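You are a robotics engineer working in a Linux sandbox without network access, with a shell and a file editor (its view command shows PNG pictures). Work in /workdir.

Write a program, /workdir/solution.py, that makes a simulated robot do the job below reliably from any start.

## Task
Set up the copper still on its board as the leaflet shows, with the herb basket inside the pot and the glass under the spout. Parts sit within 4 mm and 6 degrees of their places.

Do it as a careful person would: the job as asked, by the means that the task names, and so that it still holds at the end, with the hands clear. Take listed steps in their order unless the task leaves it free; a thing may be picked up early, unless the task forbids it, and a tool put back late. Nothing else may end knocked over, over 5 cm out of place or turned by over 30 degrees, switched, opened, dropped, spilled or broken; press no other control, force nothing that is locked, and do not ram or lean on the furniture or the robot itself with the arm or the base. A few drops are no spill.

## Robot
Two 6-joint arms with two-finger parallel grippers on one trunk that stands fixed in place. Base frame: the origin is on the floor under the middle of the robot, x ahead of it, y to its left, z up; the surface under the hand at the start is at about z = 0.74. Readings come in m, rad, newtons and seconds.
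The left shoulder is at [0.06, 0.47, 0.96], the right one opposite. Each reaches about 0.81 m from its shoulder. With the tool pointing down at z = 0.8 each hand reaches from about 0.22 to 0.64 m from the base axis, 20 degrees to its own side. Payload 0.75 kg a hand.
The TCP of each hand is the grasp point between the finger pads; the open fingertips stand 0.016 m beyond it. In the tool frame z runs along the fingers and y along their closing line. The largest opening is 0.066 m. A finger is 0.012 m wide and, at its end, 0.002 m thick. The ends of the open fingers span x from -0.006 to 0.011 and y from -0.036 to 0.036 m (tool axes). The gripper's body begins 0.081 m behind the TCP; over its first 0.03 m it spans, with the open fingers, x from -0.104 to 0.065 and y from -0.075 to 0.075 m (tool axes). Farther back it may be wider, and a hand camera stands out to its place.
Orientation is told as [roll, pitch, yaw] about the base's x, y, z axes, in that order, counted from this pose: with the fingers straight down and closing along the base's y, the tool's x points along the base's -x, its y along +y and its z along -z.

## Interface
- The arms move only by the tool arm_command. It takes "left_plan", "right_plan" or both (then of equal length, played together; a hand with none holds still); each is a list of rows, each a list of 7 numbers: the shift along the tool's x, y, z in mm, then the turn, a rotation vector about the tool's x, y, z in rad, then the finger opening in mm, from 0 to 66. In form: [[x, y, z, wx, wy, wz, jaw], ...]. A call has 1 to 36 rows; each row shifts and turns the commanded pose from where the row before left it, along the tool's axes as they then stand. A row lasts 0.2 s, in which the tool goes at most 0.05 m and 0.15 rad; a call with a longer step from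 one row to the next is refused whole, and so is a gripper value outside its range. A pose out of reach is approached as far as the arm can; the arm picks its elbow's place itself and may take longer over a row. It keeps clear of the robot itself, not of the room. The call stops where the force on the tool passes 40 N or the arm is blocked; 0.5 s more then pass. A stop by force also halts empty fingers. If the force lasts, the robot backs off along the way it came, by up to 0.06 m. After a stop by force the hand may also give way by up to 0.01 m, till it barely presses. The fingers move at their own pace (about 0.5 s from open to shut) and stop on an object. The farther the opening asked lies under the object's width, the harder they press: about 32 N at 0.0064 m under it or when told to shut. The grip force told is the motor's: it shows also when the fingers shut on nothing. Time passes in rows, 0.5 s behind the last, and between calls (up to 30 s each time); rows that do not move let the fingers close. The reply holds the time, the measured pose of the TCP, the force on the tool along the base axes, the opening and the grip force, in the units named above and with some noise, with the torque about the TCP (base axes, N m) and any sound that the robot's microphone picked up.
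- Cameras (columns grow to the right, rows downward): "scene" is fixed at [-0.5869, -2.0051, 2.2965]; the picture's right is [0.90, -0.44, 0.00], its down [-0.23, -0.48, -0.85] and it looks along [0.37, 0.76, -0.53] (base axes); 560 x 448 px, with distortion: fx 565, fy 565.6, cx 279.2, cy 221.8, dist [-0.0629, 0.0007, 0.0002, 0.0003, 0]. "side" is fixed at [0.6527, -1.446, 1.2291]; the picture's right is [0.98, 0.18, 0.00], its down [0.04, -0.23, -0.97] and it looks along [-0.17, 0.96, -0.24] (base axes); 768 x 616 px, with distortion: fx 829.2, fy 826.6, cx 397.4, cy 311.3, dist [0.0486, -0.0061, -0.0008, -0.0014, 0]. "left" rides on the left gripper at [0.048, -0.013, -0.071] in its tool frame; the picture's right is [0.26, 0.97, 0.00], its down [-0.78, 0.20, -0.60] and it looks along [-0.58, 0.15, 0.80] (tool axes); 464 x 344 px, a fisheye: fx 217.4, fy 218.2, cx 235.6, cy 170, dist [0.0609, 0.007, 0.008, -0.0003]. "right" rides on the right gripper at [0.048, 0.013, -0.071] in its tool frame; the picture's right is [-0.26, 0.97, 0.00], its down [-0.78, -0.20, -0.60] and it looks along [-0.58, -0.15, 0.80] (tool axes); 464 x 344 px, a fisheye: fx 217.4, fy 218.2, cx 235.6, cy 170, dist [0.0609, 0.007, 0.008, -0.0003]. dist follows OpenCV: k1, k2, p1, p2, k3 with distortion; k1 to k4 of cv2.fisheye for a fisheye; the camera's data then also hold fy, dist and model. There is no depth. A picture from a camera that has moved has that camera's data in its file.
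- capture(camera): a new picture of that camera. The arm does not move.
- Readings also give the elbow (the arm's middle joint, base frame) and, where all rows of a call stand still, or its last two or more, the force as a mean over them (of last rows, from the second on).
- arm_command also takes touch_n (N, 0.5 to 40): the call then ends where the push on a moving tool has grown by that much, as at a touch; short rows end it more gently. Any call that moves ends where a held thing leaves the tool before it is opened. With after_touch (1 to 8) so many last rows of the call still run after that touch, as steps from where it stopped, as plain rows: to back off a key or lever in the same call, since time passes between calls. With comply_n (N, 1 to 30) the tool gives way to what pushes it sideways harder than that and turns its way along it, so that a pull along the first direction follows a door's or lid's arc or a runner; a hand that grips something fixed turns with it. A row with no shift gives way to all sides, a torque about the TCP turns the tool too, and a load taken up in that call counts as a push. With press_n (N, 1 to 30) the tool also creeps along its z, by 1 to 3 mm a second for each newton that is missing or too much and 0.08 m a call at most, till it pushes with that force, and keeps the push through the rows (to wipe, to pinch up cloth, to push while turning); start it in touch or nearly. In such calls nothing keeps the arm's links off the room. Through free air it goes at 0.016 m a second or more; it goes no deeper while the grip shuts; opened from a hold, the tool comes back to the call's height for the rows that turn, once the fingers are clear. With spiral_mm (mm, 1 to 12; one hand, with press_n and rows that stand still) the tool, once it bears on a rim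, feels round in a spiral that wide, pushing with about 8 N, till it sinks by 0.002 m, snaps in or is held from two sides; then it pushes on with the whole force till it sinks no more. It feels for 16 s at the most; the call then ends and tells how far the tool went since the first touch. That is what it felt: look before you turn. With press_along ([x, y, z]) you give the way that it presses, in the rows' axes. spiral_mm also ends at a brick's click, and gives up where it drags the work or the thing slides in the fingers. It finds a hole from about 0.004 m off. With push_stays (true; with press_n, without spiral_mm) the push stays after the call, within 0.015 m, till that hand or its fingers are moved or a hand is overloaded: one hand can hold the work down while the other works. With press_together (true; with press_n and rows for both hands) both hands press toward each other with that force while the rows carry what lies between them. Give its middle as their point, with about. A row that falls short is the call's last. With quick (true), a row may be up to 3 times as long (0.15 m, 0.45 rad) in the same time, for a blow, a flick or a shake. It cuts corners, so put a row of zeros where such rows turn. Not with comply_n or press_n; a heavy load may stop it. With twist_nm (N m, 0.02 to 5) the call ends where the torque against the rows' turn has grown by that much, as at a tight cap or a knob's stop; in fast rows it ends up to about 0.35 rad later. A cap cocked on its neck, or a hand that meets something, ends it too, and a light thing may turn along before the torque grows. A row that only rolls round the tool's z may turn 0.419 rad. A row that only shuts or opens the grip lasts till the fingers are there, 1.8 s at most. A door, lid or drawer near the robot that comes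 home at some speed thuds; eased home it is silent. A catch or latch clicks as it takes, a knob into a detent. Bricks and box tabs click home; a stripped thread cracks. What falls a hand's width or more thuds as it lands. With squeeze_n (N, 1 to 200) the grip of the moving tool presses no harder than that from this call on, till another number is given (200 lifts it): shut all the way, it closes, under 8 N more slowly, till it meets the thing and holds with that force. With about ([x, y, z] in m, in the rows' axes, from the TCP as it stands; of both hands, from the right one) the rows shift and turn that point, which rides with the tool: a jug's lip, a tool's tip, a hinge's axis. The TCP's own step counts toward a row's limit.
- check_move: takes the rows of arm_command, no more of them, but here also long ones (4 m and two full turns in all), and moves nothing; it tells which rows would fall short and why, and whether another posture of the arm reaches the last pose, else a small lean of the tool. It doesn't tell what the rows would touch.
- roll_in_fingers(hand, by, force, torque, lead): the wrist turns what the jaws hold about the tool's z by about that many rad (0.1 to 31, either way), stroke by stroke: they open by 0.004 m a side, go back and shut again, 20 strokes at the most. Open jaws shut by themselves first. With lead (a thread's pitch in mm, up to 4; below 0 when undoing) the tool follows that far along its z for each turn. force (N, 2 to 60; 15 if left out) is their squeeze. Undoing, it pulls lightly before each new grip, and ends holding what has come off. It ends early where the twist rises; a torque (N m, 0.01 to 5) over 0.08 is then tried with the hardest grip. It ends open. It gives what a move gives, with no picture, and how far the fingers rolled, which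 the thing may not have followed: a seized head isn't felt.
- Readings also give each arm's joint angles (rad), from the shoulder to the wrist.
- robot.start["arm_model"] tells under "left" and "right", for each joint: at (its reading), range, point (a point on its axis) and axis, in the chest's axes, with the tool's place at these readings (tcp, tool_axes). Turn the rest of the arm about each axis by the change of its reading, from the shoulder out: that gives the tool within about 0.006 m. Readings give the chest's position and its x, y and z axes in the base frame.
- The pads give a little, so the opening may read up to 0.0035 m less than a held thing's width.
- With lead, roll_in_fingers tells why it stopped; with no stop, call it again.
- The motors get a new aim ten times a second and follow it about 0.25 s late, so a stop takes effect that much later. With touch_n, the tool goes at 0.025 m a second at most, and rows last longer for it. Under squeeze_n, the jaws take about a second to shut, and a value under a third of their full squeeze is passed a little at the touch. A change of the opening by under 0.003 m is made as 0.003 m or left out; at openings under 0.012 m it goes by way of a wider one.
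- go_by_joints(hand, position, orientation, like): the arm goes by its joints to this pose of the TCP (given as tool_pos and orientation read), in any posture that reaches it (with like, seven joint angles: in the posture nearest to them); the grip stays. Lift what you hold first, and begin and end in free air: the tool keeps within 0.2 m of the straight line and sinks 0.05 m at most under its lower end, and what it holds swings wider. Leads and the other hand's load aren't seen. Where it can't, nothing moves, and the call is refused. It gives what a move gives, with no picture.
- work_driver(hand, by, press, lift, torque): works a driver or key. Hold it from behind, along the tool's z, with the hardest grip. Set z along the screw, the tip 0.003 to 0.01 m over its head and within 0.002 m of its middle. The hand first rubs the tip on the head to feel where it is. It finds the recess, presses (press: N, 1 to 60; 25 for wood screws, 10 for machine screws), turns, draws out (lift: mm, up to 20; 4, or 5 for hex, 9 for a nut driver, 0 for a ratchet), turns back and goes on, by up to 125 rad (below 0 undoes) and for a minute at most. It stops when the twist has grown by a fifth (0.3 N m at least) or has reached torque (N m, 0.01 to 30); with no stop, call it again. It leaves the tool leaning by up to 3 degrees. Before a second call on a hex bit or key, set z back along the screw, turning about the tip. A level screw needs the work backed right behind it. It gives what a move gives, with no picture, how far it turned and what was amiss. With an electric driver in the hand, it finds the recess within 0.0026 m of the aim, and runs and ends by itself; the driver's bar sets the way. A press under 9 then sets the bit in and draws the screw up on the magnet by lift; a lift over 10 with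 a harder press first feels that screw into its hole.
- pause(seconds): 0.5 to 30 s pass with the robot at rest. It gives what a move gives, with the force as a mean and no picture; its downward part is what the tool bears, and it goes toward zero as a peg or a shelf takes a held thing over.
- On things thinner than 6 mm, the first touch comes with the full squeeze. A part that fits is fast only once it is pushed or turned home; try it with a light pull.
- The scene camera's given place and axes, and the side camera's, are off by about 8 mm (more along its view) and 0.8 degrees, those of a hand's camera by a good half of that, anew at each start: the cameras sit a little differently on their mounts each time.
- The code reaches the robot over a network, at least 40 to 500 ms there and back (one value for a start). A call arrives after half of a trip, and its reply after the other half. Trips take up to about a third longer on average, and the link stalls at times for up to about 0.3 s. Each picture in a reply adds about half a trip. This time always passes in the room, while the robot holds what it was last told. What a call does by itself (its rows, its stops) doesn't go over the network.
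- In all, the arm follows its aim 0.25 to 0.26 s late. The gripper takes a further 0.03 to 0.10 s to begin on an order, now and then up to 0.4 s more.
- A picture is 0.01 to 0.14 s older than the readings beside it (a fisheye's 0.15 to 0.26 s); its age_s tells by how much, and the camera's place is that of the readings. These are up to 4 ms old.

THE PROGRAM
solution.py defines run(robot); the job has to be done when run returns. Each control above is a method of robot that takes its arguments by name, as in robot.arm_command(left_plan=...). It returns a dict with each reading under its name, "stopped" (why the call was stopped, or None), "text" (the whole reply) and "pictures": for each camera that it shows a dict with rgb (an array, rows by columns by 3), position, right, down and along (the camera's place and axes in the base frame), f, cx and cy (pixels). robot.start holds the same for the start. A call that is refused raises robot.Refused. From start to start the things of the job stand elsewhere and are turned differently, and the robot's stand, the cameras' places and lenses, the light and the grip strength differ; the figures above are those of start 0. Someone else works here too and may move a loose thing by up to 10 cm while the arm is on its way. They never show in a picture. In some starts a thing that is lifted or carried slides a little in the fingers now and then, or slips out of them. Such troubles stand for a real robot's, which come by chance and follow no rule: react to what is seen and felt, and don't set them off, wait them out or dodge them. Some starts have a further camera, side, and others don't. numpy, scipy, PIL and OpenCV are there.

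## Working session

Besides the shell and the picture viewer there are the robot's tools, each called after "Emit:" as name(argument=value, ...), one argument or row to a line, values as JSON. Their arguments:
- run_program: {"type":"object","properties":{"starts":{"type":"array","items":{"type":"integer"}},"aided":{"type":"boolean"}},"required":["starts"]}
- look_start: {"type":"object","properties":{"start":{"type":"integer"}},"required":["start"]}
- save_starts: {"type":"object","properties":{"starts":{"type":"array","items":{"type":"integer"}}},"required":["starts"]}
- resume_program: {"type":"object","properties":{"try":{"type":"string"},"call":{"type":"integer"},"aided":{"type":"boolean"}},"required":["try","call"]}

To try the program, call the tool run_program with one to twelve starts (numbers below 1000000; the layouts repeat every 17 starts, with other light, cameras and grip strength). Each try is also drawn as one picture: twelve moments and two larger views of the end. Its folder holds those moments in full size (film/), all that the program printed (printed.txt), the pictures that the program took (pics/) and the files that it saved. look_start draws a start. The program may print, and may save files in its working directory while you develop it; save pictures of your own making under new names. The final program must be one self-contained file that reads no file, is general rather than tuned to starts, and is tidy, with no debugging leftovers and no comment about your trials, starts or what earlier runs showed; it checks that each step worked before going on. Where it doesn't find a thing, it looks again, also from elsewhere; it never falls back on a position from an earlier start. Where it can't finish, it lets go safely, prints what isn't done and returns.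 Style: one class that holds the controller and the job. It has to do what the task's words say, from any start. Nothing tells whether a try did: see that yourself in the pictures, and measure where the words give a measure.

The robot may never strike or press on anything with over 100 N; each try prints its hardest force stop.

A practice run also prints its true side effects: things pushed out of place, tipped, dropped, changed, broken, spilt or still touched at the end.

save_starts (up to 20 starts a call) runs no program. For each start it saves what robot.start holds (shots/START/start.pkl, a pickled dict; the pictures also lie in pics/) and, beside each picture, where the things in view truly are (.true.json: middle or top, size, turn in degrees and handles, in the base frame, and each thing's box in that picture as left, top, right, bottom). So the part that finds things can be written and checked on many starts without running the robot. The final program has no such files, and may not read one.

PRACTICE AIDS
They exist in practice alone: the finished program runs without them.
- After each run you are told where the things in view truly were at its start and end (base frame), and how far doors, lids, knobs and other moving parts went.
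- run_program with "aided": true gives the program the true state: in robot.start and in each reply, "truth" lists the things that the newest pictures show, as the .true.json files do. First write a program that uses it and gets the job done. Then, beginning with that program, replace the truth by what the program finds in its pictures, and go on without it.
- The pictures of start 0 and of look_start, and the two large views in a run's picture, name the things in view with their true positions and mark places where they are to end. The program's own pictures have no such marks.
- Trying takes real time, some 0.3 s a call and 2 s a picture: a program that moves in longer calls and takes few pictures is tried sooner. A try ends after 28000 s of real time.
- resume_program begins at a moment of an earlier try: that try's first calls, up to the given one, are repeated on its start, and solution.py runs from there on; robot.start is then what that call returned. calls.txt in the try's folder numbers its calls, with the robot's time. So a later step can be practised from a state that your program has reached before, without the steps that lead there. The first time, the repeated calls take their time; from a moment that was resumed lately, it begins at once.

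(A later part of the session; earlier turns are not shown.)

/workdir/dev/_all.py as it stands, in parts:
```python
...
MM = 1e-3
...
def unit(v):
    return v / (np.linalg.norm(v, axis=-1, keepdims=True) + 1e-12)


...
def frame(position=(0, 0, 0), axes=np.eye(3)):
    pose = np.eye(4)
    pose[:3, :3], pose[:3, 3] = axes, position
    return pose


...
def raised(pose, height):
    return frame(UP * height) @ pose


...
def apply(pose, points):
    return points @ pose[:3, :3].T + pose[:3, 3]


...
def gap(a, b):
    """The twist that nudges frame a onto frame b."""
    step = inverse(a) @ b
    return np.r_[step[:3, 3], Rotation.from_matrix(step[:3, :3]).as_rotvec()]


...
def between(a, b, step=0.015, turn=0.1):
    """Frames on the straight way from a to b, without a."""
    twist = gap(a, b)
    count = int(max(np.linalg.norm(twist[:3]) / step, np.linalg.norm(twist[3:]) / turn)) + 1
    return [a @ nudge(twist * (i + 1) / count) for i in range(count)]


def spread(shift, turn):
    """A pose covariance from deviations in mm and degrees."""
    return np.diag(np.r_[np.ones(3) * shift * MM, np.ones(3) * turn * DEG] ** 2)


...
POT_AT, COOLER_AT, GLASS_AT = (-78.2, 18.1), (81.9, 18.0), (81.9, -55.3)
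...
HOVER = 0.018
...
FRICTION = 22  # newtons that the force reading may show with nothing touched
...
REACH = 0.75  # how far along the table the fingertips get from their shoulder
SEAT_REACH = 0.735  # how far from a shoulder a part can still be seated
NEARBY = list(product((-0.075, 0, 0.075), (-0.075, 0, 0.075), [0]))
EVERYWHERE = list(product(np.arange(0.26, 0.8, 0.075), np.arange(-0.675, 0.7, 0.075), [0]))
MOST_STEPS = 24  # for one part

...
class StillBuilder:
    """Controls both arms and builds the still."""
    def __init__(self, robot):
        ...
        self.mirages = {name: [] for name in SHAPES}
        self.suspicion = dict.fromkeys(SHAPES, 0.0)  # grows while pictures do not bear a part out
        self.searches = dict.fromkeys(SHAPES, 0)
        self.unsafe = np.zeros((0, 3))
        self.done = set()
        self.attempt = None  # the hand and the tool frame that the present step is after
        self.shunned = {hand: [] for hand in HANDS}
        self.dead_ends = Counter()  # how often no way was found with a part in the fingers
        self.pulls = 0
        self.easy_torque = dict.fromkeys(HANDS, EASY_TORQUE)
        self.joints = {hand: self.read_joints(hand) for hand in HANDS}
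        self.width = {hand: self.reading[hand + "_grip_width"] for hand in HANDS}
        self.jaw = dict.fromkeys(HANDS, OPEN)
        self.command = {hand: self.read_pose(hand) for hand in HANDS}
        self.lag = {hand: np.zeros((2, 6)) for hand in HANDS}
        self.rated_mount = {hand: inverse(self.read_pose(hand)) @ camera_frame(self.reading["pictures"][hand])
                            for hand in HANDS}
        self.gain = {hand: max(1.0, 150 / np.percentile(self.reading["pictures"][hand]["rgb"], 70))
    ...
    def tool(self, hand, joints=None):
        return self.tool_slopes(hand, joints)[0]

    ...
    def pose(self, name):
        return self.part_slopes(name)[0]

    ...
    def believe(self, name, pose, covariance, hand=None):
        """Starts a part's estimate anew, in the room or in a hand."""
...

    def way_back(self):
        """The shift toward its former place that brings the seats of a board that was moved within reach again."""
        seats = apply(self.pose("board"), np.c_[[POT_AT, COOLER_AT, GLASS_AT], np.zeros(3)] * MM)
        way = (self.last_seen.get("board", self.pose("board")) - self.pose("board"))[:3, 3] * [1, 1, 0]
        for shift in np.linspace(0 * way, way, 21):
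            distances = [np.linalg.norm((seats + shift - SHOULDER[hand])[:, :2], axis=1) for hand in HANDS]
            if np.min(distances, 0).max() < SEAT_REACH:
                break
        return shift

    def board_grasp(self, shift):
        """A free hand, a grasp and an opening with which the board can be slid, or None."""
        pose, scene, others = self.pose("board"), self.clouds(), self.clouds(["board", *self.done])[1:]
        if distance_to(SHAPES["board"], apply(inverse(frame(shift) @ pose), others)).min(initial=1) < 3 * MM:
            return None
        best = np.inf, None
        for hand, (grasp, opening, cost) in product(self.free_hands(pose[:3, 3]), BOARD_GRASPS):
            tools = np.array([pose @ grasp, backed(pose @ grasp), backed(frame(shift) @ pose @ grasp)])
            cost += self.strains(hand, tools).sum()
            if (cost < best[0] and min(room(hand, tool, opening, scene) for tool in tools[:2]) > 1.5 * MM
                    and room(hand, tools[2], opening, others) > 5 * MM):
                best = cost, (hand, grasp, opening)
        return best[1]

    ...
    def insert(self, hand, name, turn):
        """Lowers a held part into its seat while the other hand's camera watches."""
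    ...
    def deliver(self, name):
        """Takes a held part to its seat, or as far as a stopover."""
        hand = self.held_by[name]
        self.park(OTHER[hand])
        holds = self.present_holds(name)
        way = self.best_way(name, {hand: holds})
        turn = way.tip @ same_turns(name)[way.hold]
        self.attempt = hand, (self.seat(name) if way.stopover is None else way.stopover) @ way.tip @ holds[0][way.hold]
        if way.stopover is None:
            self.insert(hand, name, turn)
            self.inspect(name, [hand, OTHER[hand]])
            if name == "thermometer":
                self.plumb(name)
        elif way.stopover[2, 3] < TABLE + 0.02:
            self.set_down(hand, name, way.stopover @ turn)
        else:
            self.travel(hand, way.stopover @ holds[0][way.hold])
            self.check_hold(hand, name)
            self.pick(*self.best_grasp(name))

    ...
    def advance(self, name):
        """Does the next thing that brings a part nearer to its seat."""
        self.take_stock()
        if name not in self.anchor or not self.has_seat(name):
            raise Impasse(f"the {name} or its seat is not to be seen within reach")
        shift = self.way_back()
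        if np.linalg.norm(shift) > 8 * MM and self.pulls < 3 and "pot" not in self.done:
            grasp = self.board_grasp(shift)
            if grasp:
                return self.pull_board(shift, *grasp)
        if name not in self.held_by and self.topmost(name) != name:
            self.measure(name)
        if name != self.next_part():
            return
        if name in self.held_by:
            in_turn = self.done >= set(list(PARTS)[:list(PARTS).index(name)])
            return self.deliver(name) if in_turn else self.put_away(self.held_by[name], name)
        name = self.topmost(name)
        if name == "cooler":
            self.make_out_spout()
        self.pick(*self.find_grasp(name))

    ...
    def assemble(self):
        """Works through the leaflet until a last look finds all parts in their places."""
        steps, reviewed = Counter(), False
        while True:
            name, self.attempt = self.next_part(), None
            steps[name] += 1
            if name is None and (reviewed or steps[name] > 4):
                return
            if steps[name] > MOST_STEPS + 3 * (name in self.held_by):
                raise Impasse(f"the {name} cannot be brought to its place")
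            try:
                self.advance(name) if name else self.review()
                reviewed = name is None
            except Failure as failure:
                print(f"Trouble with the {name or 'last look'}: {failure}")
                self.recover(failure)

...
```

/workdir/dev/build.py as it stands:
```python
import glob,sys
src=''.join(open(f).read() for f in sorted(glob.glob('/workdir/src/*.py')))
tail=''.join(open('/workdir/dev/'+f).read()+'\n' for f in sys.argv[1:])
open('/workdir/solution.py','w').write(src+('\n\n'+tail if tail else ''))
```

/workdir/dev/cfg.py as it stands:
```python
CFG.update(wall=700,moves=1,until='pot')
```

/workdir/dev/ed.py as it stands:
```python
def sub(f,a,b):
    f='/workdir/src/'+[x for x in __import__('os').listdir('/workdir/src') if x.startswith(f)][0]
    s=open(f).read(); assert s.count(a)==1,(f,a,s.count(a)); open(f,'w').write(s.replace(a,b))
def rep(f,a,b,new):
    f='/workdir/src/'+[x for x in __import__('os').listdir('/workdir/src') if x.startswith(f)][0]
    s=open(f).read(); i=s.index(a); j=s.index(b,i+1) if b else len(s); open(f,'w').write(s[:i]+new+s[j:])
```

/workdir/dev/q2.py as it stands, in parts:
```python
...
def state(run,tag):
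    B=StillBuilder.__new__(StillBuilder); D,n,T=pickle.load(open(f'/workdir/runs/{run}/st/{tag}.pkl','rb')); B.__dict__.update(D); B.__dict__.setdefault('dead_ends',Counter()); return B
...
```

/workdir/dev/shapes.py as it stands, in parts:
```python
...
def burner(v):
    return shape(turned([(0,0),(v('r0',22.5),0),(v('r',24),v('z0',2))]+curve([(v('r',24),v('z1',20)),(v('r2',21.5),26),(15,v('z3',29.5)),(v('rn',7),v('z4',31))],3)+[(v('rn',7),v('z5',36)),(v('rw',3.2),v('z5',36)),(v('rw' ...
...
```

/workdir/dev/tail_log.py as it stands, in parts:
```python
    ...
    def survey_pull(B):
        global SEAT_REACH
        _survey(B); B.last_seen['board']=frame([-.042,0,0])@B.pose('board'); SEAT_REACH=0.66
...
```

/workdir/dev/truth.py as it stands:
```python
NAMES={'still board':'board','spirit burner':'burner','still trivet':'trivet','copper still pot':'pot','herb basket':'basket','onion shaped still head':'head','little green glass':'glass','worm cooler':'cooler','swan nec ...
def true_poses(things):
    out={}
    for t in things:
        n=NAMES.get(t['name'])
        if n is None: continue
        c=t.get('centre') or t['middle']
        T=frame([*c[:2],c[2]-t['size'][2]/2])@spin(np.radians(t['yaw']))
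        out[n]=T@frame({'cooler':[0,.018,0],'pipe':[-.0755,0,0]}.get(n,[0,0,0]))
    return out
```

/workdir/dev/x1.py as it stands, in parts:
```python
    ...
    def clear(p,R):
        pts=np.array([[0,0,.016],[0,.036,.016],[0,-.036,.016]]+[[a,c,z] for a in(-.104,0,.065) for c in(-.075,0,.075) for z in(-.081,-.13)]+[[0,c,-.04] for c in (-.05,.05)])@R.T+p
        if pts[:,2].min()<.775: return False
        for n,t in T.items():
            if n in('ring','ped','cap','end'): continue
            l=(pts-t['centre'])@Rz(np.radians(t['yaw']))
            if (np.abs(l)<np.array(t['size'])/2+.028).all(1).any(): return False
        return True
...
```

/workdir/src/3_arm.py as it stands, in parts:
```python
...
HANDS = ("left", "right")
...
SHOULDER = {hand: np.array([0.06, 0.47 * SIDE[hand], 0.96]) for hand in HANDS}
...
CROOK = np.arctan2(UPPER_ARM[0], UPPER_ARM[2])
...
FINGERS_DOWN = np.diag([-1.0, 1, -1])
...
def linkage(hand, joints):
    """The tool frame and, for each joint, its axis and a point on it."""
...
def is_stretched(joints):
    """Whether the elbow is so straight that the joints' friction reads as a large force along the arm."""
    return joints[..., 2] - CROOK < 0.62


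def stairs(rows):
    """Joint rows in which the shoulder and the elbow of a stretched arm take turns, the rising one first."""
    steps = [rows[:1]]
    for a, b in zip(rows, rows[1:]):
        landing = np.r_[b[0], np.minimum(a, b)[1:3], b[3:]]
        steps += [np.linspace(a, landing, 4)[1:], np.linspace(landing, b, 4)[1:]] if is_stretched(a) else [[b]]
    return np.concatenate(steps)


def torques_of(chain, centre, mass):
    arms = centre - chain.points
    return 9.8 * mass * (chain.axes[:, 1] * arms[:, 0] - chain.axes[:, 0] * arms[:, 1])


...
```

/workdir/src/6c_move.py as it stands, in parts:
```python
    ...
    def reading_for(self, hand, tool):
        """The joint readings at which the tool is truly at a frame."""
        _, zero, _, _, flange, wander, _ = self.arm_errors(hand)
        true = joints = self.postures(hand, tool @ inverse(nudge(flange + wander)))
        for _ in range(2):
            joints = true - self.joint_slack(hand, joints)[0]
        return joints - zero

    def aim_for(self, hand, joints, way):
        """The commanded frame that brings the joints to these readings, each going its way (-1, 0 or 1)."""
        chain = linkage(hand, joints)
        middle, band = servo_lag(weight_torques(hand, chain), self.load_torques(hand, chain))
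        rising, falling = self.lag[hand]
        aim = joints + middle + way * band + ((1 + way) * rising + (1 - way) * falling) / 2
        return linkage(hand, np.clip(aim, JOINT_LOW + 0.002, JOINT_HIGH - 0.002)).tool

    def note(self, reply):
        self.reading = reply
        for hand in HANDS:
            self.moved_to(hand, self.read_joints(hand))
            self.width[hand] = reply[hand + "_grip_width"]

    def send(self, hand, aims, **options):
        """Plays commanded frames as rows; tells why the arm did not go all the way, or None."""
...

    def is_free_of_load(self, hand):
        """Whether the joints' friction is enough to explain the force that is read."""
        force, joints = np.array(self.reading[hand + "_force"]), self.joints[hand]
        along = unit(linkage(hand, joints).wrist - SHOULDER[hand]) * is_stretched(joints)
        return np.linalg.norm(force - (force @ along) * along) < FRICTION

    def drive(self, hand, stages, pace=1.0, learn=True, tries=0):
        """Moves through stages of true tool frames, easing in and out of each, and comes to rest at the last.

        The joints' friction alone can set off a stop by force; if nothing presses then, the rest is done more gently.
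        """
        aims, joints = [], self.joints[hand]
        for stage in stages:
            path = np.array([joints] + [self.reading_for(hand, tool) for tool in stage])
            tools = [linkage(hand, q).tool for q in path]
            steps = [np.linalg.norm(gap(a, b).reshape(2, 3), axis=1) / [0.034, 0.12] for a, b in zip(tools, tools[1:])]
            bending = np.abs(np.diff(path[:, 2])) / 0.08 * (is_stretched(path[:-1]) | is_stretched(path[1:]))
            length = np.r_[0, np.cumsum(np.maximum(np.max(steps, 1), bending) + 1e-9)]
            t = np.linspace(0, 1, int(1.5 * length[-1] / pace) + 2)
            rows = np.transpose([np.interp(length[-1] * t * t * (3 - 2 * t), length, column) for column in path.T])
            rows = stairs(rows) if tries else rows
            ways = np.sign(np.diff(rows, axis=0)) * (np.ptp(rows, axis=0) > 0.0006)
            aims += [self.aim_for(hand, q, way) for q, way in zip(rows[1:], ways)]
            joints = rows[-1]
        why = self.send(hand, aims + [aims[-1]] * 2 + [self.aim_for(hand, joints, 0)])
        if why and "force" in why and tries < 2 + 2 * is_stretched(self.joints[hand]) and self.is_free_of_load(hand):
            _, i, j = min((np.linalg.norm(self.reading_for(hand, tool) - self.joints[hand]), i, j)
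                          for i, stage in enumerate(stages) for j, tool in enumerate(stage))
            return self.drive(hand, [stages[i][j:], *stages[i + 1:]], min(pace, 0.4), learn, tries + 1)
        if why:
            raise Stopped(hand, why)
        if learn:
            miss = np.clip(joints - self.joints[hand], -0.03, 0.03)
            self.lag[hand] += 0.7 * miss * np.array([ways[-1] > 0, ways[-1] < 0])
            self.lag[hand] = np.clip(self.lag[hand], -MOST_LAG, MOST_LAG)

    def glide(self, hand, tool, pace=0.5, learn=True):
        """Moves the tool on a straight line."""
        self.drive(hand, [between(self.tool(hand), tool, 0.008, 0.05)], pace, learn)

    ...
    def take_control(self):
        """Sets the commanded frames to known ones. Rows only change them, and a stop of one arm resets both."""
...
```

Emit:
resume_program(
  try="042_start226",
  call=205,
)

```text
start 226: the program ran to its end; ended at 636 s after 85 calls; force stops 26, the hardest at 40 N; side effects: hs trivet is still touched; picture: runs/046_start226/film.png
truly, at the start (base frame, m): still board middle [0.546, 0.04, 0.798], turned 176.0 degrees; spirit burner middle [0.332, 0.143, 0.761], turned -32.0 degrees; still trivet middle [0.307, 0.375, 0.773], turned 33.0 degrees; copper still pot middle [0.545, 0.291, 0.792], turned -71.0 degrees; herb basket middle [0.699, 0.274, 0.772], turned -147.0 degrees; onion shaped still head middle [0.647, 0.506, 0.791], turned 121.0 degrees; little green glass middle [0.349, -0.112, 0.767], turned -49.0 degrees; worm cooler middle [0.402, -0.396, 0.788], turned -2.0 degrees; swan neck pipe middle [0.595, -0.296, 0.82], turned -66.0 degrees; dial thermometer middle [0.482, -0.321, 0.761], turned 4.0 degrees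; thermometer holder middle [0.465, -0.185, 0.753], turned -90.0 degrees; pipe rest middle [0.597, -0.299, 0.791], turned -66.0 degrees
truly, at the end (base frame, m): still board middle [0.546, 0.04, 0.798], turned 176.0 degrees; spirit burner middle [0.623, 0.015, 0.779], turned 23.0 degrees; still trivet middle [0.62, 0.02, 0.825], turned -65.0 degrees; copper still pot middle [0.545, 0.291, 0.792], turned -71.0 degrees; herb basket middle [0.699, 0.274, 0.772], turned -147.0 degrees; onion shaped still head middle [0.647, 0.506, 0.791], turned 121.0 degrees; little green glass middle [0.349, -0.112, 0.767], turned -49.0 degrees; worm cooler middle [0.402, -0.396, 0.788], turned -2.0 degrees; swan neck pipe middle [0.595, -0.296, 0.82], turned -66.0 degrees; dial thermometer middle [0.482, -0.321, 0.761], turned 4.0 degrees; thermometer holder middle [0.465, -0.185, 0.753], turned -90.0 degrees; leaflet middle [0.85, -0.032, 0.873], turned -84.0 degrees; pipe rest middle [0.597, -0.299, 0.791], turned -66.0 degrees
504] [1.091 0.512]
out 1 ok bend 0.29 err [ 0.5 -0.9 -1.4] t 5 [1.126 0.483] [1.123 0.488]
up  1 ok bend 0.25 err [ 1.  -2.1  1.2] t 4 [1.131 0.435] [1.125 0.444]
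      stop stopped in row 16 (left  of 21 [-15.  13.  -2.] [1.119 0.476]
dn  1 ok bend 0.33 err [-1.2 -0.3 -1.9] t 10 [1.112 0.513] [1.105 0.526]
      stop stopped in row 3 (left h of 20 [-23.  21.  -2.] [1.103 0.522]
      stop stopped in row 3 (left h of 36 [-2.  2.  0.] [1.1   0.517]
      stop stopped in row 17 (left  of 36 [-3.  4.  1.] [1.091 0.51 ]
      stop stopped in row 3 (left h of 36 [-18.  14.  -2.] [1.086 0.511]
      stop stopped in row 15 (left  of 36 [-30.  26.  -2.] [1.07  0.527]
in  0 FAIL bend 0.32 err [ 38.2 -37.4  34.6] t 23 [1.072 0.515] [1.069 0.518]
out 0 ok bend 0.27 err [ 4.  -1.3 13.1] t 2 [1.115 0.466] [1.112 0.47 ]
up  0 ok bend 0.27 err [ 2.4 -1.2  4.1] t 2 [1.112 0.466] [1.109 0.469]
dn  0 ok bend 0.31 err [ 1.1 -1.1  6.1] t 2 [1.108 0.497] [1.104 0.506]
      stop stopped in row 29 (left  of 36 [-14.  13.  -4.] [1.084 0.548]
      stop stopped in row 11 (left  of 36 [-15.  14.  -3.] [1.084 0.541]
      stop stopped in row 15 (left  of 36 [-4.  2. -2.] [1.077 0.55 ]
      stop stopped in row 21 (left  of 36 [-16.  14.  -2.] [1.07  0.562]
in  1 FAIL bend 0.37 err [ 28.5 -30.4  13.1] t 27 [1.068 0.564] [1.066 0.566]
out 1 ok bend 0.32 err [-0.5 -0.6 -0.1] t 5 [1.107 0.52 ] [1.105 0.52 ]
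up  1 ok bend 0.29 err [ -2.3   0.5 -10.6] t 4 [1.126 0.476] [1.121 0.484]
      stop stopped in row 4 (left h of 9 [-3.  2. -0.] [1.119 0.476]
      stop stopped in row 11 (left  of 15 [-26.  24.  -3.] [1.114 0.503]
      stop stopped in row 9 (left h of 9 [-14.  11.  -2.] [1.121 0.525]
      stop stopped in row 5 (left h of 15 [-13.  13.  -1.] [1.117 0.534]
dn  1 FAIL bend 0.36 err [ -2.6   1.2 -12.7] t 18 [1.115 0.539] [1.108 0.553]
      stop stopped in row 3 (left h of 19 [-12.  10.  -0.] [1.107 0.55 ]
      stop stopped in row 16 (left  of 36 [-28.  24.  -3.] [1.101 0.543]
      stop stopped in row 3 (left h of 36 [-24.  20.  -2.] [1.098 0.536]
      stop stopped in row 10 (left  of 36 [-26.  23.  -3.] [1.094 0.539]
      stop stopped in row 9 (left h of 36 [-2.  2. -1.] [1.093 0.532]
in  0 FAIL bend 0.33 err [ 27.8 -31.8   8.5] t 23 [1.093 0.527] [1.089 0.531]
out 0 ok bend 0.29 err [-0.5 -1.7  5.1] t 2 [1.117 0.482] [1.112 0.49 ]
up  0 ok bend 0.32 err [ -0.5   2.5 -11.6] t 2 [1.112 0.511] [1.106 0.52 ]
dn  0 ok bend 0.32 err [-0.4  0.2 -2. ] t 2 [1.114 0.51 ] [1.11  0.515]
```

```bash
cd /workdir/dev; cat > tail_probe.py <<'E'
np.set_printoptions(precision=3,suppress=True,linewidth=200)
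def run(robot):
    pics={h:robot.capture(camera=h)['pictures'][h] for h in HANDS}
    start=dict(robot.start); start['pictures']=pics
    N=[0]
    def cmd(**k):
        r=robot.arm_command(**k); N[0]+=bool(r['stopped']); return r
    R=SimpleNamespace(start=start,arm_command=cmd,go_by_joints=robot.go_by_joints,capture=robot.capture,Refused=robot.Refused)
    B=StillBuilder(R); h='left'; B.jaw[h]=0
    B.believe('trivet',frame([0,0,.03]),spread(1,1),h)
    B.take_control()
    T0=raised(B.tool(h),.02); inward=unit((SHOULDER[h]-T0[:3,3])*[1,1,0])
    def rep(tag,r):
        print(tag,r,'stops',N[0],'bend %.2f'%(B.joints[h][2]-CROOK)); N[0]=0
    def go(tag,T,tries):
        try: B.drive(h,[between(B.tool(h),T,.008,.05)],.4,False,tries); r='ok'
        except Failure as e: r='FAIL'
        rep(tag,r)
    go('up',T0,1)
    def joints_way():
        aim=B.aim_for(h,B.reading_for(h,frame(inward*.04)@T0),0)
        r=robot.go_by_joints(hand=h,position=aim[:3,3].tolist(),like=np.insert(B.joints[h],2,0).tolist(),orientation=Rotation.from_matrix(aim[:3,:3]@FINGERS_DOWN).as_euler('xyz').tolist())
        B.note(r); B.take_control(); rep('gbj',str(r['stopped'])[:30])
    def preload(n,step):
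        goal=B.reading_for(h,frame(inward*.04)@T0); q=B.joints[h]
        rows=np.linspace(q,goal,int(abs(goal-q)[2]/step)+2); aims=[]
        for a,b in zip(rows,rows[1:]):
            m=np.r_[b[0],np.minimum(a,b)[1:3],b[3:]]; w=np.sign(b-a)
            for u,v,s in ((a,m,-1),(m,b,1)):
                w[1:3]=s; aims+=[B.aim_for(h,x,w) for x in np.linspace(u,v,n+1)[1:]]
        rep(f'preload {n} {step}',str(B.send(h,aims+[B.aim_for(h,goal,0)]*3))[:20])
    def quick():
        goal=B.reading_for(h,raised(frame(inward*.04)@T0,.01)); rep('fast',str(B.send(h,[B.aim_for(h,goal,np.sign(goal-B.joints[h]))]*4))[:20])
    for k in range(2):
        for f in (joints_way,lambda:preload(3,.03),lambda:preload(5,.05),quick):
            f(); go('   out',T0,0)
E
cd ..; python dev/build.py tail_probe.py
```

```text
(no output)
```

Emit:
resume_program(
  try="042_start226",
  call=205,
)

```text
start 226: the program ran to its end; ended at 552 s after 43 calls; force stops 11, the hardest at 40 N; side effects: hs trivet is still touched; picture: runs/047_start226/film.png
truly, at the start (base frame, m): still board middle [0.546, 0.04, 0.798], turned 176.0 degrees; spirit burner middle [0.332, 0.143, 0.761], turned -32.0 degrees; still trivet middle [0.307, 0.375, 0.773], turned 33.0 degrees; copper still pot middle [0.545, 0.291, 0.792], turned -71.0 degrees; herb basket middle [0.699, 0.274, 0.772], turned -147.0 degrees; onion shaped still head middle [0.647, 0.506, 0.791], turned 121.0 degrees; little green glass middle [0.349, -0.112, 0.767], turned -49.0 degrees; worm cooler middle [0.402, -0.396, 0.788], turned -2.0 degrees; swan neck pipe middle [0.595, -0.296, 0.82], turned -66.0 degrees; dial thermometer middle [0.482, -0.321, 0.761], turned 4.0 degrees; thermometer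 holder middle [0.465, -0.185, 0.753], turned -90.0 degrees; pipe rest middle [0.597, -0.299, 0.791], turned -66.0 degrees
truly, at the end (base frame, m): still board middle [0.545, 0.04, 0.798], turned 176.0 degrees; spirit burner middle [0.622, 0.016, 0.779], turned 22.0 degrees; still trivet middle [0.621, 0.017, 0.831], turned -64.0 degrees; copper still pot middle [0.545, 0.291, 0.792], turned -71.0 degrees; herb basket middle [0.699, 0.274, 0.772], turned -147.0 degrees; onion shaped still head middle [0.647, 0.506, 0.791], turned 121.0 degrees; little green glass middle [0.349, -0.112, 0.767], turned -49.0 degrees; worm cooler middle [0.402, -0.396, 0.788], turned -2.0 degrees; swan neck pipe middle [0.595, -0.296, 0.82], turned -66.0 degrees; dial thermometer middle [0.482, -0.321, 0.761], turned 4.0 degrees; thermometer holder middle [0.465, -0.185, 0.753], turned -90.0 degrees; leaflet middle [0.85, -0.032, 0.873], turned -84.0 degrees; pipe rest middle [0.597, -0.299, 0.791], turned -66.0 degrees
up ok stops 2 bend 0.31
gbj stopped (left hand): the force stops 0 bend 0.43
   out ok stops 0 bend 0.32
preload 3 0.03 stopped in row 15 (l stops 1 bend 0.38
   out ok stops 0 bend 0.31
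preload 5 0.05 stopped in row 15 (l stops 1 bend 0.33
   out ok stops 0 bend 0.27
fast stopped in row 2 (le stops 1 bend 0.45
   out ok stops 0 bend 0.32
gbj stopped (left hand): the force stops 0 bend 0.39
   out ok stops 0 bend 0.31
preload 3 0.03 stopped in row 17 (l stops 1 bend 0.37
   out ok stops 0 bend 0.33
preload 5 0.05 stopped in row 13 (l stops 1 bend 0.37
   out ok stops 0 bend 0.26
fast stopped in row 2 (le stops 1 bend 0.53
   out ok stops 0 bend 0.31
```

```bash
cd /workdir/dev; cat > e37.py <<'E'
from ed import *
rep('3_','def stairs(','def torques_of','')
rep('6c','    def is_free_of_load(','        if why:\n            raise Stopped','''    def presses(self, hand):
        """Whether the force that is read is more than the joints' friction explains."""
        force, joints = np.array(self.reading[hand + "_force"]), self.joints[hand]
        along = unit(linkage(hand, joints).wrist - SHOULDER[hand]) * is_stretched(joints)
        return np.linalg.norm(force - (force @ along) * along) > FRICTION

    def drive(self, hand, stages, pace=1.0, learn=True, tries=0):
        """Moves through stages of true tool frames, easing in and out of each, and comes to rest at the last.

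        The joints' friction alone can set off a stop by force. If nothing presses then, a bent arm goes on slower;
        a stretched one, which sticks when it creeps, goes on without easing in.
        """
        aims, joints = [], self.joints[hand]
        for stage in stages:
            path = np.array([joints] + [self.reading_for(hand, tool) for tool in stage])
            tools = [linkage(hand, q).tool for q in path]
            steps = [np.linalg.norm(gap(a, b).reshape(2, 3), axis=1) / [0.034, 0.12] for a, b in zip(tools, tools[1:])]
            length = np.r_[0, np.cumsum(np.max(steps, 1) + 1e-9)]
            t = np.linspace(0, 1, int(1.5 * length[-1] / pace) + 2)
            shares = t * (2 - t) if tries and is_stretched(joints) else t * t * (3 - 2 * t)
            rows = np.transpose([np.interp(length[-1] * shares, length, column) for column in path.T])
            ways = np.sign(np.diff(rows, axis=0)) * (np.ptp(rows, axis=0) > 0.0006)
            aims += [self.aim_for(hand, q, way) for q, way in zip(rows[1:], ways)]
            joints = rows[-1]
        why = self.send(hand, aims + [aims[-1]] * 2 + [self.aim_for(hand, joints, 0)])
        stretched = is_stretched(self.joints[hand])
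        if why and "force" in why and (tries < 4 if stretched else pace > 0.25) and not self.presses(hand):
            _, i, j = min((np.linalg.norm(self.reading_for(hand, tool) - self.joints[hand]), i, j)
                          for i, stage in enumerate(stages) for j, tool in enumerate(stage))
            return self.drive(hand, [stages[i][j:], *stages[i + 1:]], pace if stretched else pace / 2, learn, tries + 1)
''')
E
python e37.py; cat > tail_probe.py <<'E'
np.set_printoptions(precision=3,suppress=True,linewidth=200)
def run(robot):
    pics={h:robot.capture(camera=h)['pictures'][h] for h in HANDS}
    start=dict(robot.start); start['pictures']=pics
    N=[]
    def cmd(**k):
        r=robot.arm_command(**k)
        if r['stopped']: N.append(round(r['left_joint angles'][3]-CROOK,2))
        return r
    R=SimpleNamespace(start=start,arm_command=cmd,go_by_joints=robot.go_by_joints,capture=robot.capture,Refused=robot.Refused)
    B=StillBuilder(R); h='left'; B.jaw[h]=0
    B.believe('trivet',frame([0,0,.03]),spread(1,1),h)
    B.take_control()
    T0=raised(B.tool(h),.02); inward=unit((SHOULDER[h]-T0[:3,3])*[1,1,0])
    def go(tag,T,pace=.5):
        try: B.glide(h,T,pace,False); r='ok'
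        except Failure as e: r='FAIL'
        print(tag,r,'%.2f'%(B.joints[h][2]-CROOK),[float(x) for x in N],'err',((B.tool(h)-T)[:3,3]*1e3).round(0)); N.clear()
    go('up',T0)
    for pace in (.75,.5,.75):
        go('in ',frame(inward*.06)@T0,pace); go('out',T0)
    T1=frame(inward*.012)@T0
    for k in range(2):
        go('mid',T1); go('up ',raised(T1,.01)); go('dn ',T1); go('in3',frame(inward*.003)@T1); go('far',frame(inward*.06)@T0,.75)
E
cd ..; python dev/build.py tail_probe.py
```

```text
(no output)
```

Emit:
resume_program(
  try="042_start226",
  call=205,
)

```text
start 226: the program ran to its end; ended at 574 s after 69 calls; force stops 17, the hardest at 40 N; side effects: hs trivet is still touched; picture: runs/048_start226/film.png
truly, at the start (base frame, m): still board middle [0.546, 0.04, 0.798], turned 176.0 degrees; spirit burner middle [0.332, 0.143, 0.761], turned -32.0 degrees; still trivet middle [0.307, 0.375, 0.773], turned 33.0 degrees; copper still pot middle [0.545, 0.291, 0.792], turned -71.0 degrees; herb basket middle [0.699, 0.274, 0.772], turned -147.0 degrees; onion shaped still head middle [0.647, 0.506, 0.791], turned 121.0 degrees; little green glass middle [0.349, -0.112, 0.767], turned -49.0 degrees; worm cooler middle [0.402, -0.396, 0.788], turned -2.0 degrees; swan neck pipe middle [0.595, -0.296, 0.82], turned -66.0 degrees; dial thermometer middle [0.482, -0.321, 0.761], turned 4.0 degrees; thermometer holder middle [0.465, -0.185, 0.753], turned -90.0 degrees; pipe rest middle [0.597, -0.299, 0.791], turned -66.0 degrees
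truly, at the end (base frame, m): still board middle [0.546, 0.04, 0.798], turned 176.0 degrees; spirit burner middle [0.623, 0.015, 0.779], turned 23.0 degrees; still trivet middle [0.579, 0.06, 0.824], turned -64.0 degrees; copper still pot middle [0.545, 0.291, 0.792], turned -71.0 degrees; herb basket middle [0.699, 0.274, 0.772], turned -147.0 degrees; onion shaped still head middle [0.647, 0.506, 0.791], turned 121.0 degrees; little green glass middle [0.349, -0.112, 0.767], turned -49.0 degrees; worm cooler middle [0.402, -0.396, 0.788], turned -2.0 degrees; swan neck pipe middle [0.595, -0.296, 0.82], turned -66.0 degrees; dial thermometer middle [0.482, -0.321, 0.761], turned 4.0 degrees; thermometer holder middle [0.465, -0.185, 0.753], turned -90.0 degrees; leaflet middle [0.85, -0.032, 0.873], turned -84.0 degrees; pipe rest middle [0.597, -0.299, 0.791], turned -66.0 degrees
up ok 0.29 [] err [ 2. -1.  2.]
in  ok 0.94 [0.39, 0.48, 0.61] err [ 2. -3.  2.]
out ok 0.30 [] err [ 2. -1.  3.]
in  ok 0.95 [0.34, 0.49, 0.61] err [ 1. -2.  1.]
out ok 0.31 [] err [ 0. -2. 11.]
in  ok 0.95 [0.43, 0.53, 0.64] err [ 2. -1.  2.]
out ok 0.32 [] err [-1. -1.  2.]
mid ok 0.49 [0.39, 0.47, 0.47] err [ 1. -2. -3.]
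up  ok 0.49 [] err [1. 0. 2.]
dn  ok 0.50 [] err [ 1.  0. -2.]
in3 ok 0.54 [0.52, 0.53] err [ 1. -2.  2.]
far ok 0.94 [] err [4. 0. 0.]
mid ok 0.51 [] err [ 0. -0.  0.]
up  ok 0.48 [] err [ 0. -1. -1.]
dn  ok 0.50 [] err [ 2. -1. -1.]
in3 ok 0.54 [0.53, 0.54] err [ 1. -1.  1.]
far ok 0.95 [] err [ 0. -2.  1.]
```

```bash
cd /workdir/dev; export OMP_NUM_THREADS=1 OPENBLAS_NUM_THREADS=1; cat > g2.py <<'E'
from q2 import *
import os
for f in sorted(glob.glob('/workdir/runs/0[234]*/st/burner.pkl')):
    run=f.split('/')[3]; s=int(run.split('start')[1])
    if s%17 not in (7,5): continue
    out=[]
    for tag in ('burner','trivet','pot'):
        try:
            B=state(run,tag); seats=apply(B.pose('board'),np.c_[[POT_AT,COOLER_AT,GLASS_AT],np.zeros(3)]*MM)
            out.append(np.array([np.linalg.norm((seats-SHOULDER[h])[:,:2],axis=1) for h in HANDS]).min(0).max().round(3))
        except Exception as e: out.append(None)
    print(s%17,run,out)
E
python g2.py 2>&1 | sed 's/np.float64//g'
```

```text
5 022_start22 [(0.721), (0.722), (0.722)]
7 024_start58 [(0.736), (0.737), (0.737)]
5 025_start56 [(0.722), (0.722), None]
7 025_start75 [(0.737), (0.737), (0.737)]
5 026_start107 [(0.721), (0.722), (0.722)]
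5 026_start56 [(0.722), (0.722), (0.722)]
5 026_start73 [(0.722), (0.702), (0.702)]
5 026_start90 [(0.722), (0.722), (0.722)]
5 027_start124 [(0.721), (0.721), (0.721)]
7 030_start109 [(0.736), (0.736), (0.737)]
5 030_start124 [(0.721), (0.721), (0.721)]
7 031_start126 [(0.737), (0.737), (0.737)]
7 032_start143 [(0.735), (0.736), (0.736)]
7 033_start160 [(0.736), (0.737), (0.737)]
5 036_start209 [(0.722), (0.722), (0.722)]
7 036_start211 [(0.737), (0.737), (0.737)]
5 038_start209 [(0.722), (0.722), (0.722)]
7 038_start211 [(0.736), (0.779), (0.779)]
7 040_start211 [(0.736), (0.779), (0.738)]
5 041_start22 [(0.721), (0.699), None]
5 041_start5 [(0.721), (0.692), None]
5 043_start226 [(0.721), (0.635), (0.635)]
```

```bash
cd /workdir/dev; cat > e38.py <<'E'
from ed import *
sub('3_','- CROOK < 0.62','- CROOK < 0.7')
sub('6c','tries < 4 if','tries < 6 if')
rep('6d','    def way_back(','    def board_grasp','''    def board_shift(self):
        """The least shift toward its berth that brings the board's seats within reach."""
        seats = apply(self.pose("board"), np.c_[[POT_AT, COOLER_AT, GLASS_AT], np.zeros(3)] * MM)
        way = (self.berth - self.pose("board")[:3, 3]) * [1, 1, 0]
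        for shift in np.linspace(0 * way, way, 21):
            distances = [np.linalg.norm((seats + shift - SHOULDER[hand])[:, :2], axis=1) for hand in HANDS]
            if np.min(distances, 0).max() < self.seat_reach:
                break
        return shift

''')
sub('6e','self.way_back()','self.board_shift()')
sub('6e','''        if way.stopover is None:
            self.insert(''','''        if way.stopover is None:
            bend = self.reading_for(hand, raised(self.attempt[1], HOVER))[2] - CROOK
            if bend < LEAST_BEND and self.seat_reach > EASY_REACH:  # the board is to come nearer first
                self.seat_reach = EASY_REACH
                return
            self.insert(''')
sub('6e','''        steps, reviewed = Counter(), False
''','''        steps, reviewed = Counter(), False
        self.berth = self.pose("board")[:3, 3] - [0.035, 0, 0]
''')
sub('6a','''SEAT_REACH = 0.735  # how far from a shoulder a part can still be seated
''','''SEAT_REACH = 0.735  # how far from a shoulder a part can still be seated
EASY_REACH = 0.69  # how far that goes with any hold
LEAST_BEND = 0.5  # with a straighter elbow, an arm is too unsteady to seat a part
''')
sub('6a','''        self.pulls = 0
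''','''        self.berth = None  # toward where the board may be slid: a little nearer than it stood at first
        self.seat_reach = SEAT_REACH
        self.pulls = 0
''')
E
python e38.py; sed -i 's/global SEAT_REACH/pass/; s/_survey(B); B.last_seen\[.board.\]=frame(\[-.042,0,0\])@B.pose(.board.); SEAT_REACH=0.66/_survey(B); B.seat_reach=.66/' tail_log.py; tail -7 tail_log.py
echo "CFG.update(wall=900,moves=1,until='basket'); LEAST_BEND=0.7" > cfg.py; cd ..; python dev/build.py tail_log.py; awk 'length>120' src/*
```

```text
StillBuilder.assemble=assemble_more
if CFG.get('pull'):
    _survey=StillBuilder.survey
    def survey_pull(B):
        pass
        _survey(B); B.seat_reach=.66
    StillBuilder.survey=survey_pull
```

Emit:
run_program(
  starts=[226,56,107,124],
  aided=true,
)

```text
start 226: the program ran to its end; ended at 660 s after 306 calls; force stops 0; side effects: none; picture: runs/049_start226/film.png
truly, at the start (base frame, m): still board middle [0.546, 0.04, 0.798], turned 176.0 degrees; spirit burner middle [0.332, 0.143, 0.761], turned -32.0 degrees; still trivet middle [0.307, 0.375, 0.773], turned 33.0 degrees; copper still pot middle [0.545, 0.291, 0.792], turned -71.0 degrees; herb basket middle [0.699, 0.274, 0.772], turned -147.0 degrees; onion shaped still head middle [0.647, 0.506, 0.791], turned 121.0 degrees; little green glass middle [0.349, -0.112, 0.767], turned -49.0 degrees; worm cooler middle [0.402, -0.396, 0.788], turned -2.0 degrees; swan neck pipe middle [0.595, -0.296, 0.82], turned -66.0 degrees; dial thermometer middle [0.482, -0.321, 0.761], turned 4.0 degrees; thermometer holder middle [0.465, -0.185, 0.753], turned -90.0 degrees; pipe rest middle [0.597, -0.299, 0.791], turned -66.0 degrees
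truly, at the end (base frame, m): still board middle [0.515, 0.037, 0.798], turned 175.0 degrees; spirit burner middle [0.592, 0.011, 0.779], turned 24.0 degrees; still trivet middle [0.591, 0.012, 0.791], turned 175.0 degrees; copper still pot middle [0.545, 0.291, 0.792], turned -71.0 degrees; herb basket middle [0.699, 0.274, 0.772], turned -147.0 degrees; onion shaped still head middle [0.647, 0.506, 0.791], turned 121.0 degrees; little green glass middle [0.349, -0.112, 0.767], turned -49.0 degrees; worm cooler middle [0.402, -0.396, 0.788], turned -2.0 degrees; swan neck pipe middle [0.595, -0.296, 0.82], turned -66.0 degrees; dial thermometer middle [0.482, -0.321, 0.761], turned 4.0 degrees; pipe rest middle [0.597, -0.299, 0.791], turned -66.0 degrees; thermometer holder middle [0.465, -0.185, 0.753], turned -90.0 degrees; leaflet middle [0.85, -0.032, 0.873], turned -84.0 degrees; yard rosemary jar lid middle [0.9, -0.33, 0.832], turned -90.0 degrees; yard rosemary jar middle [0.9, -0.33, 0.787], turned -90.0 degrees
Trouble with the trivet: the burner seems to have moved
Trouble with the trivet: the burner seems to have moved
Trouble with the trivet: the burner seems to have moved
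home: 2 wall 916

start 56: the program ran to its end; ended at 493 s after 247 calls; force stops 0; side effects: none; picture: runs/049_start56/film.png
truly, at the start (base frame, m): still board middle [0.546, 0.04, 0.798], turned 176.0 degrees; spirit burner middle [0.332, 0.143, 0.761], turned -32.0 degrees; still trivet middle [0.307, 0.375, 0.773], turned 33.0 degrees; copper still pot middle [0.545, 0.291, 0.792], turned -71.0 degrees; herb basket middle [0.699, 0.274, 0.772], turned -147.0 degrees; onion shaped still head middle [0.647, 0.506, 0.791], turned 121.0 degrees; little green glass middle [0.349, -0.112, 0.767], turned -49.0 degrees; worm cooler middle [0.402, -0.396, 0.788], turned -2.0 degrees; swan neck pipe middle [0.595, -0.296, 0.82], turned -66.0 degrees; dial thermometer middle [0.482, -0.321, 0.761], turned 4.0 degrees; thermometer holder middle [0.465, -0.185, 0.753], turned -90.0 degrees; pipe rest middle [0.597, -0.299, 0.791], turned -66.0 degrees
truly, at the end (base frame, m): still board middle [0.517, 0.035, 0.798], turned 175.0 degrees; spirit burner middle [0.595, 0.011, 0.779], turned 20.0 degrees; still trivet middle [0.594, 0.01, 0.791], turned 55.0 degrees; copper still pot middle [0.595, 0.01, 0.868], turned -58.0 degrees; herb basket middle [0.699, 0.274, 0.772], turned -147.0 degrees; onion shaped still head middle [0.647, 0.506, 0.791], turned 121.0 degrees; little green glass middle [0.349, -0.112, 0.767], turned -49.0 degrees; worm cooler middle [0.402, -0.396, 0.788], turned -2.0 degrees; swan neck pipe middle [0.595, -0.296, 0.82], turned -66.0 degrees; dial thermometer middle [0.482, -0.321, 0.761], turned 4.0 degrees; thermometer holder middle [0.465, -0.185, 0.753], turned -90.0 degrees; leaflet middle [0.85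, -0.032, 0.873], turned -84.0 degrees; pipe rest middle [0.597, -0.299, 0.791], turned -66.0 degrees
Trouble with the trivet: the trivet is not where it was
home: 3 wall 661

start 107: the program ran to its end; ended at 399 s after 204 calls; force stops 0; side effects: none; picture: runs/049_start107/film.png
truly, at the start (base frame, m): still board middle [0.546, 0.04, 0.798], turned 176.0 degrees; spirit burner middle [0.332, 0.143, 0.761], turned -32.0 degrees; still trivet middle [0.307, 0.375, 0.773], turned 33.0 degrees; copper still pot middle [0.545, 0.291, 0.792], turned -71.0 degrees; herb basket middle [0.699, 0.274, 0.772], turned -147.0 degrees; onion shaped still head middle [0.647, 0.506, 0.791], turned 121.0 degrees; little green glass middle [0.349, -0.112, 0.767], turned -49.0 degrees; worm cooler middle [0.402, -0.396, 0.788], turned -2.0 degrees; swan neck pipe middle [0.595, -0.296, 0.82], turned -66.0 degrees; dial thermometer middle [0.482, -0.321, 0.761], turned 4.0 degrees; thermometer holder middle [0.465, -0.185, 0.753], turned -90.0 degrees; pipe rest middle [0.597, -0.299, 0.791], turned -66.0 degrees
truly, at the end (base frame, m): still board middle [0.515, 0.036, 0.798], turned 174.0 degrees; spirit burner middle [0.591, 0.011, 0.779], turned 24.0 degrees; still trivet middle [0.591, 0.01, 0.791], turned 175.0 degrees; copper still pot middle [0.592, 0.01, 0.868], turned -61.0 degrees; herb basket middle [0.699, 0.274, 0.772], turned -147.0 degrees; onion shaped still head middle [0.647, 0.506, 0.791], turned 121.0 degrees; little green glass middle [0.349, -0.112, 0.767], turned -49.0 degrees; worm cooler middle [0.402, -0.396, 0.788], turned -2.0 degrees; swan neck pipe middle [0.595, -0.296, 0.82], turned -66.0 degrees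; dial thermometer middle [0.482, -0.321, 0.761], turned 4.0 degrees; thermometer holder middle [0.465, -0.185, 0.753], turned -90.0 degrees; leaflet middle [0.85, -0.032, 0.873], turned -84.0 degrees; pipe rest middle [0.597, -0.299, 0.791], turned -66.0 degrees
home: 3 wall 570

start 124: the program ran to its end; ended at 470 s after 197 calls; force stops 0; side effects: none; picture: runs/049_start124/film.png
truly, at the start (base frame, m): still board middle [0.546, 0.04, 0.798], turned 176.0 degrees; spirit burner middle [0.332, 0.143, 0.761], turned -32.0 degrees; still trivet middle [0.306, 0.375, 0.773], turned 33.0 degrees; copper still pot middle [0.545, 0.291, 0.792], turned -71.0 degrees; herb basket middle [0.699, 0.274, 0.772], turned -146.0 degrees; onion shaped still head middle [0.646, 0.506, 0.791], turned 121.0 degrees; little green glass middle [0.349, -0.111, 0.767], turned -49.0 degrees; worm cooler middle [0.402, -0.396, 0.788], turned -2.0 degrees; swan neck pipe middle [0.595, -0.295, 0.82], turned -66.0 degrees; dial thermometer middle [0.483, -0.321, 0.761], turned 4.0 degrees; thermometer holder middle [0.465, -0.185, 0.753], turned -90.0 degrees; pipe rest middle [0.597, -0.299, 0.791], turned -66.0 degrees
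truly, at the end (base frame, m): still board middle [0.517, 0.036, 0.798], turned 175.0 degrees; spirit burner middle [0.595, 0.013, 0.779], turned 25.0 degrees; still trivet middle [0.594, 0.013, 0.791], turned 175.0 degrees; copper still pot middle [0.593, 0.013, 0.868], turned -179.0 degrees; herb basket middle [0.699, 0.274, 0.772], turned -146.0 degrees; onion shaped still head middle [0.646, 0.506, 0.791], turned 121.0 degrees; little green glass middle [0.349, -0.111, 0.767], turned -49.0 degrees; worm cooler middle [0.402, -0.396, 0.788], turned -2.0 degrees; swan neck pipe middle [0.595, -0.295, 0.82], turned -66.0 degrees; dial thermometer middle [0.483, -0.321, 0.761], turned 4.0 degrees; leaflet middle [0.85, -0.032, 0.873], turned -84.0 degrees; thermometer holder middle [0.465, -0.185, 0.753], turned -90.0 degrees; pipe rest middle [0.597, -0.299, 0.791], turned -66.0 degrees
Trouble with the pot: the pot is not where it was
home: 3 wall 628
```

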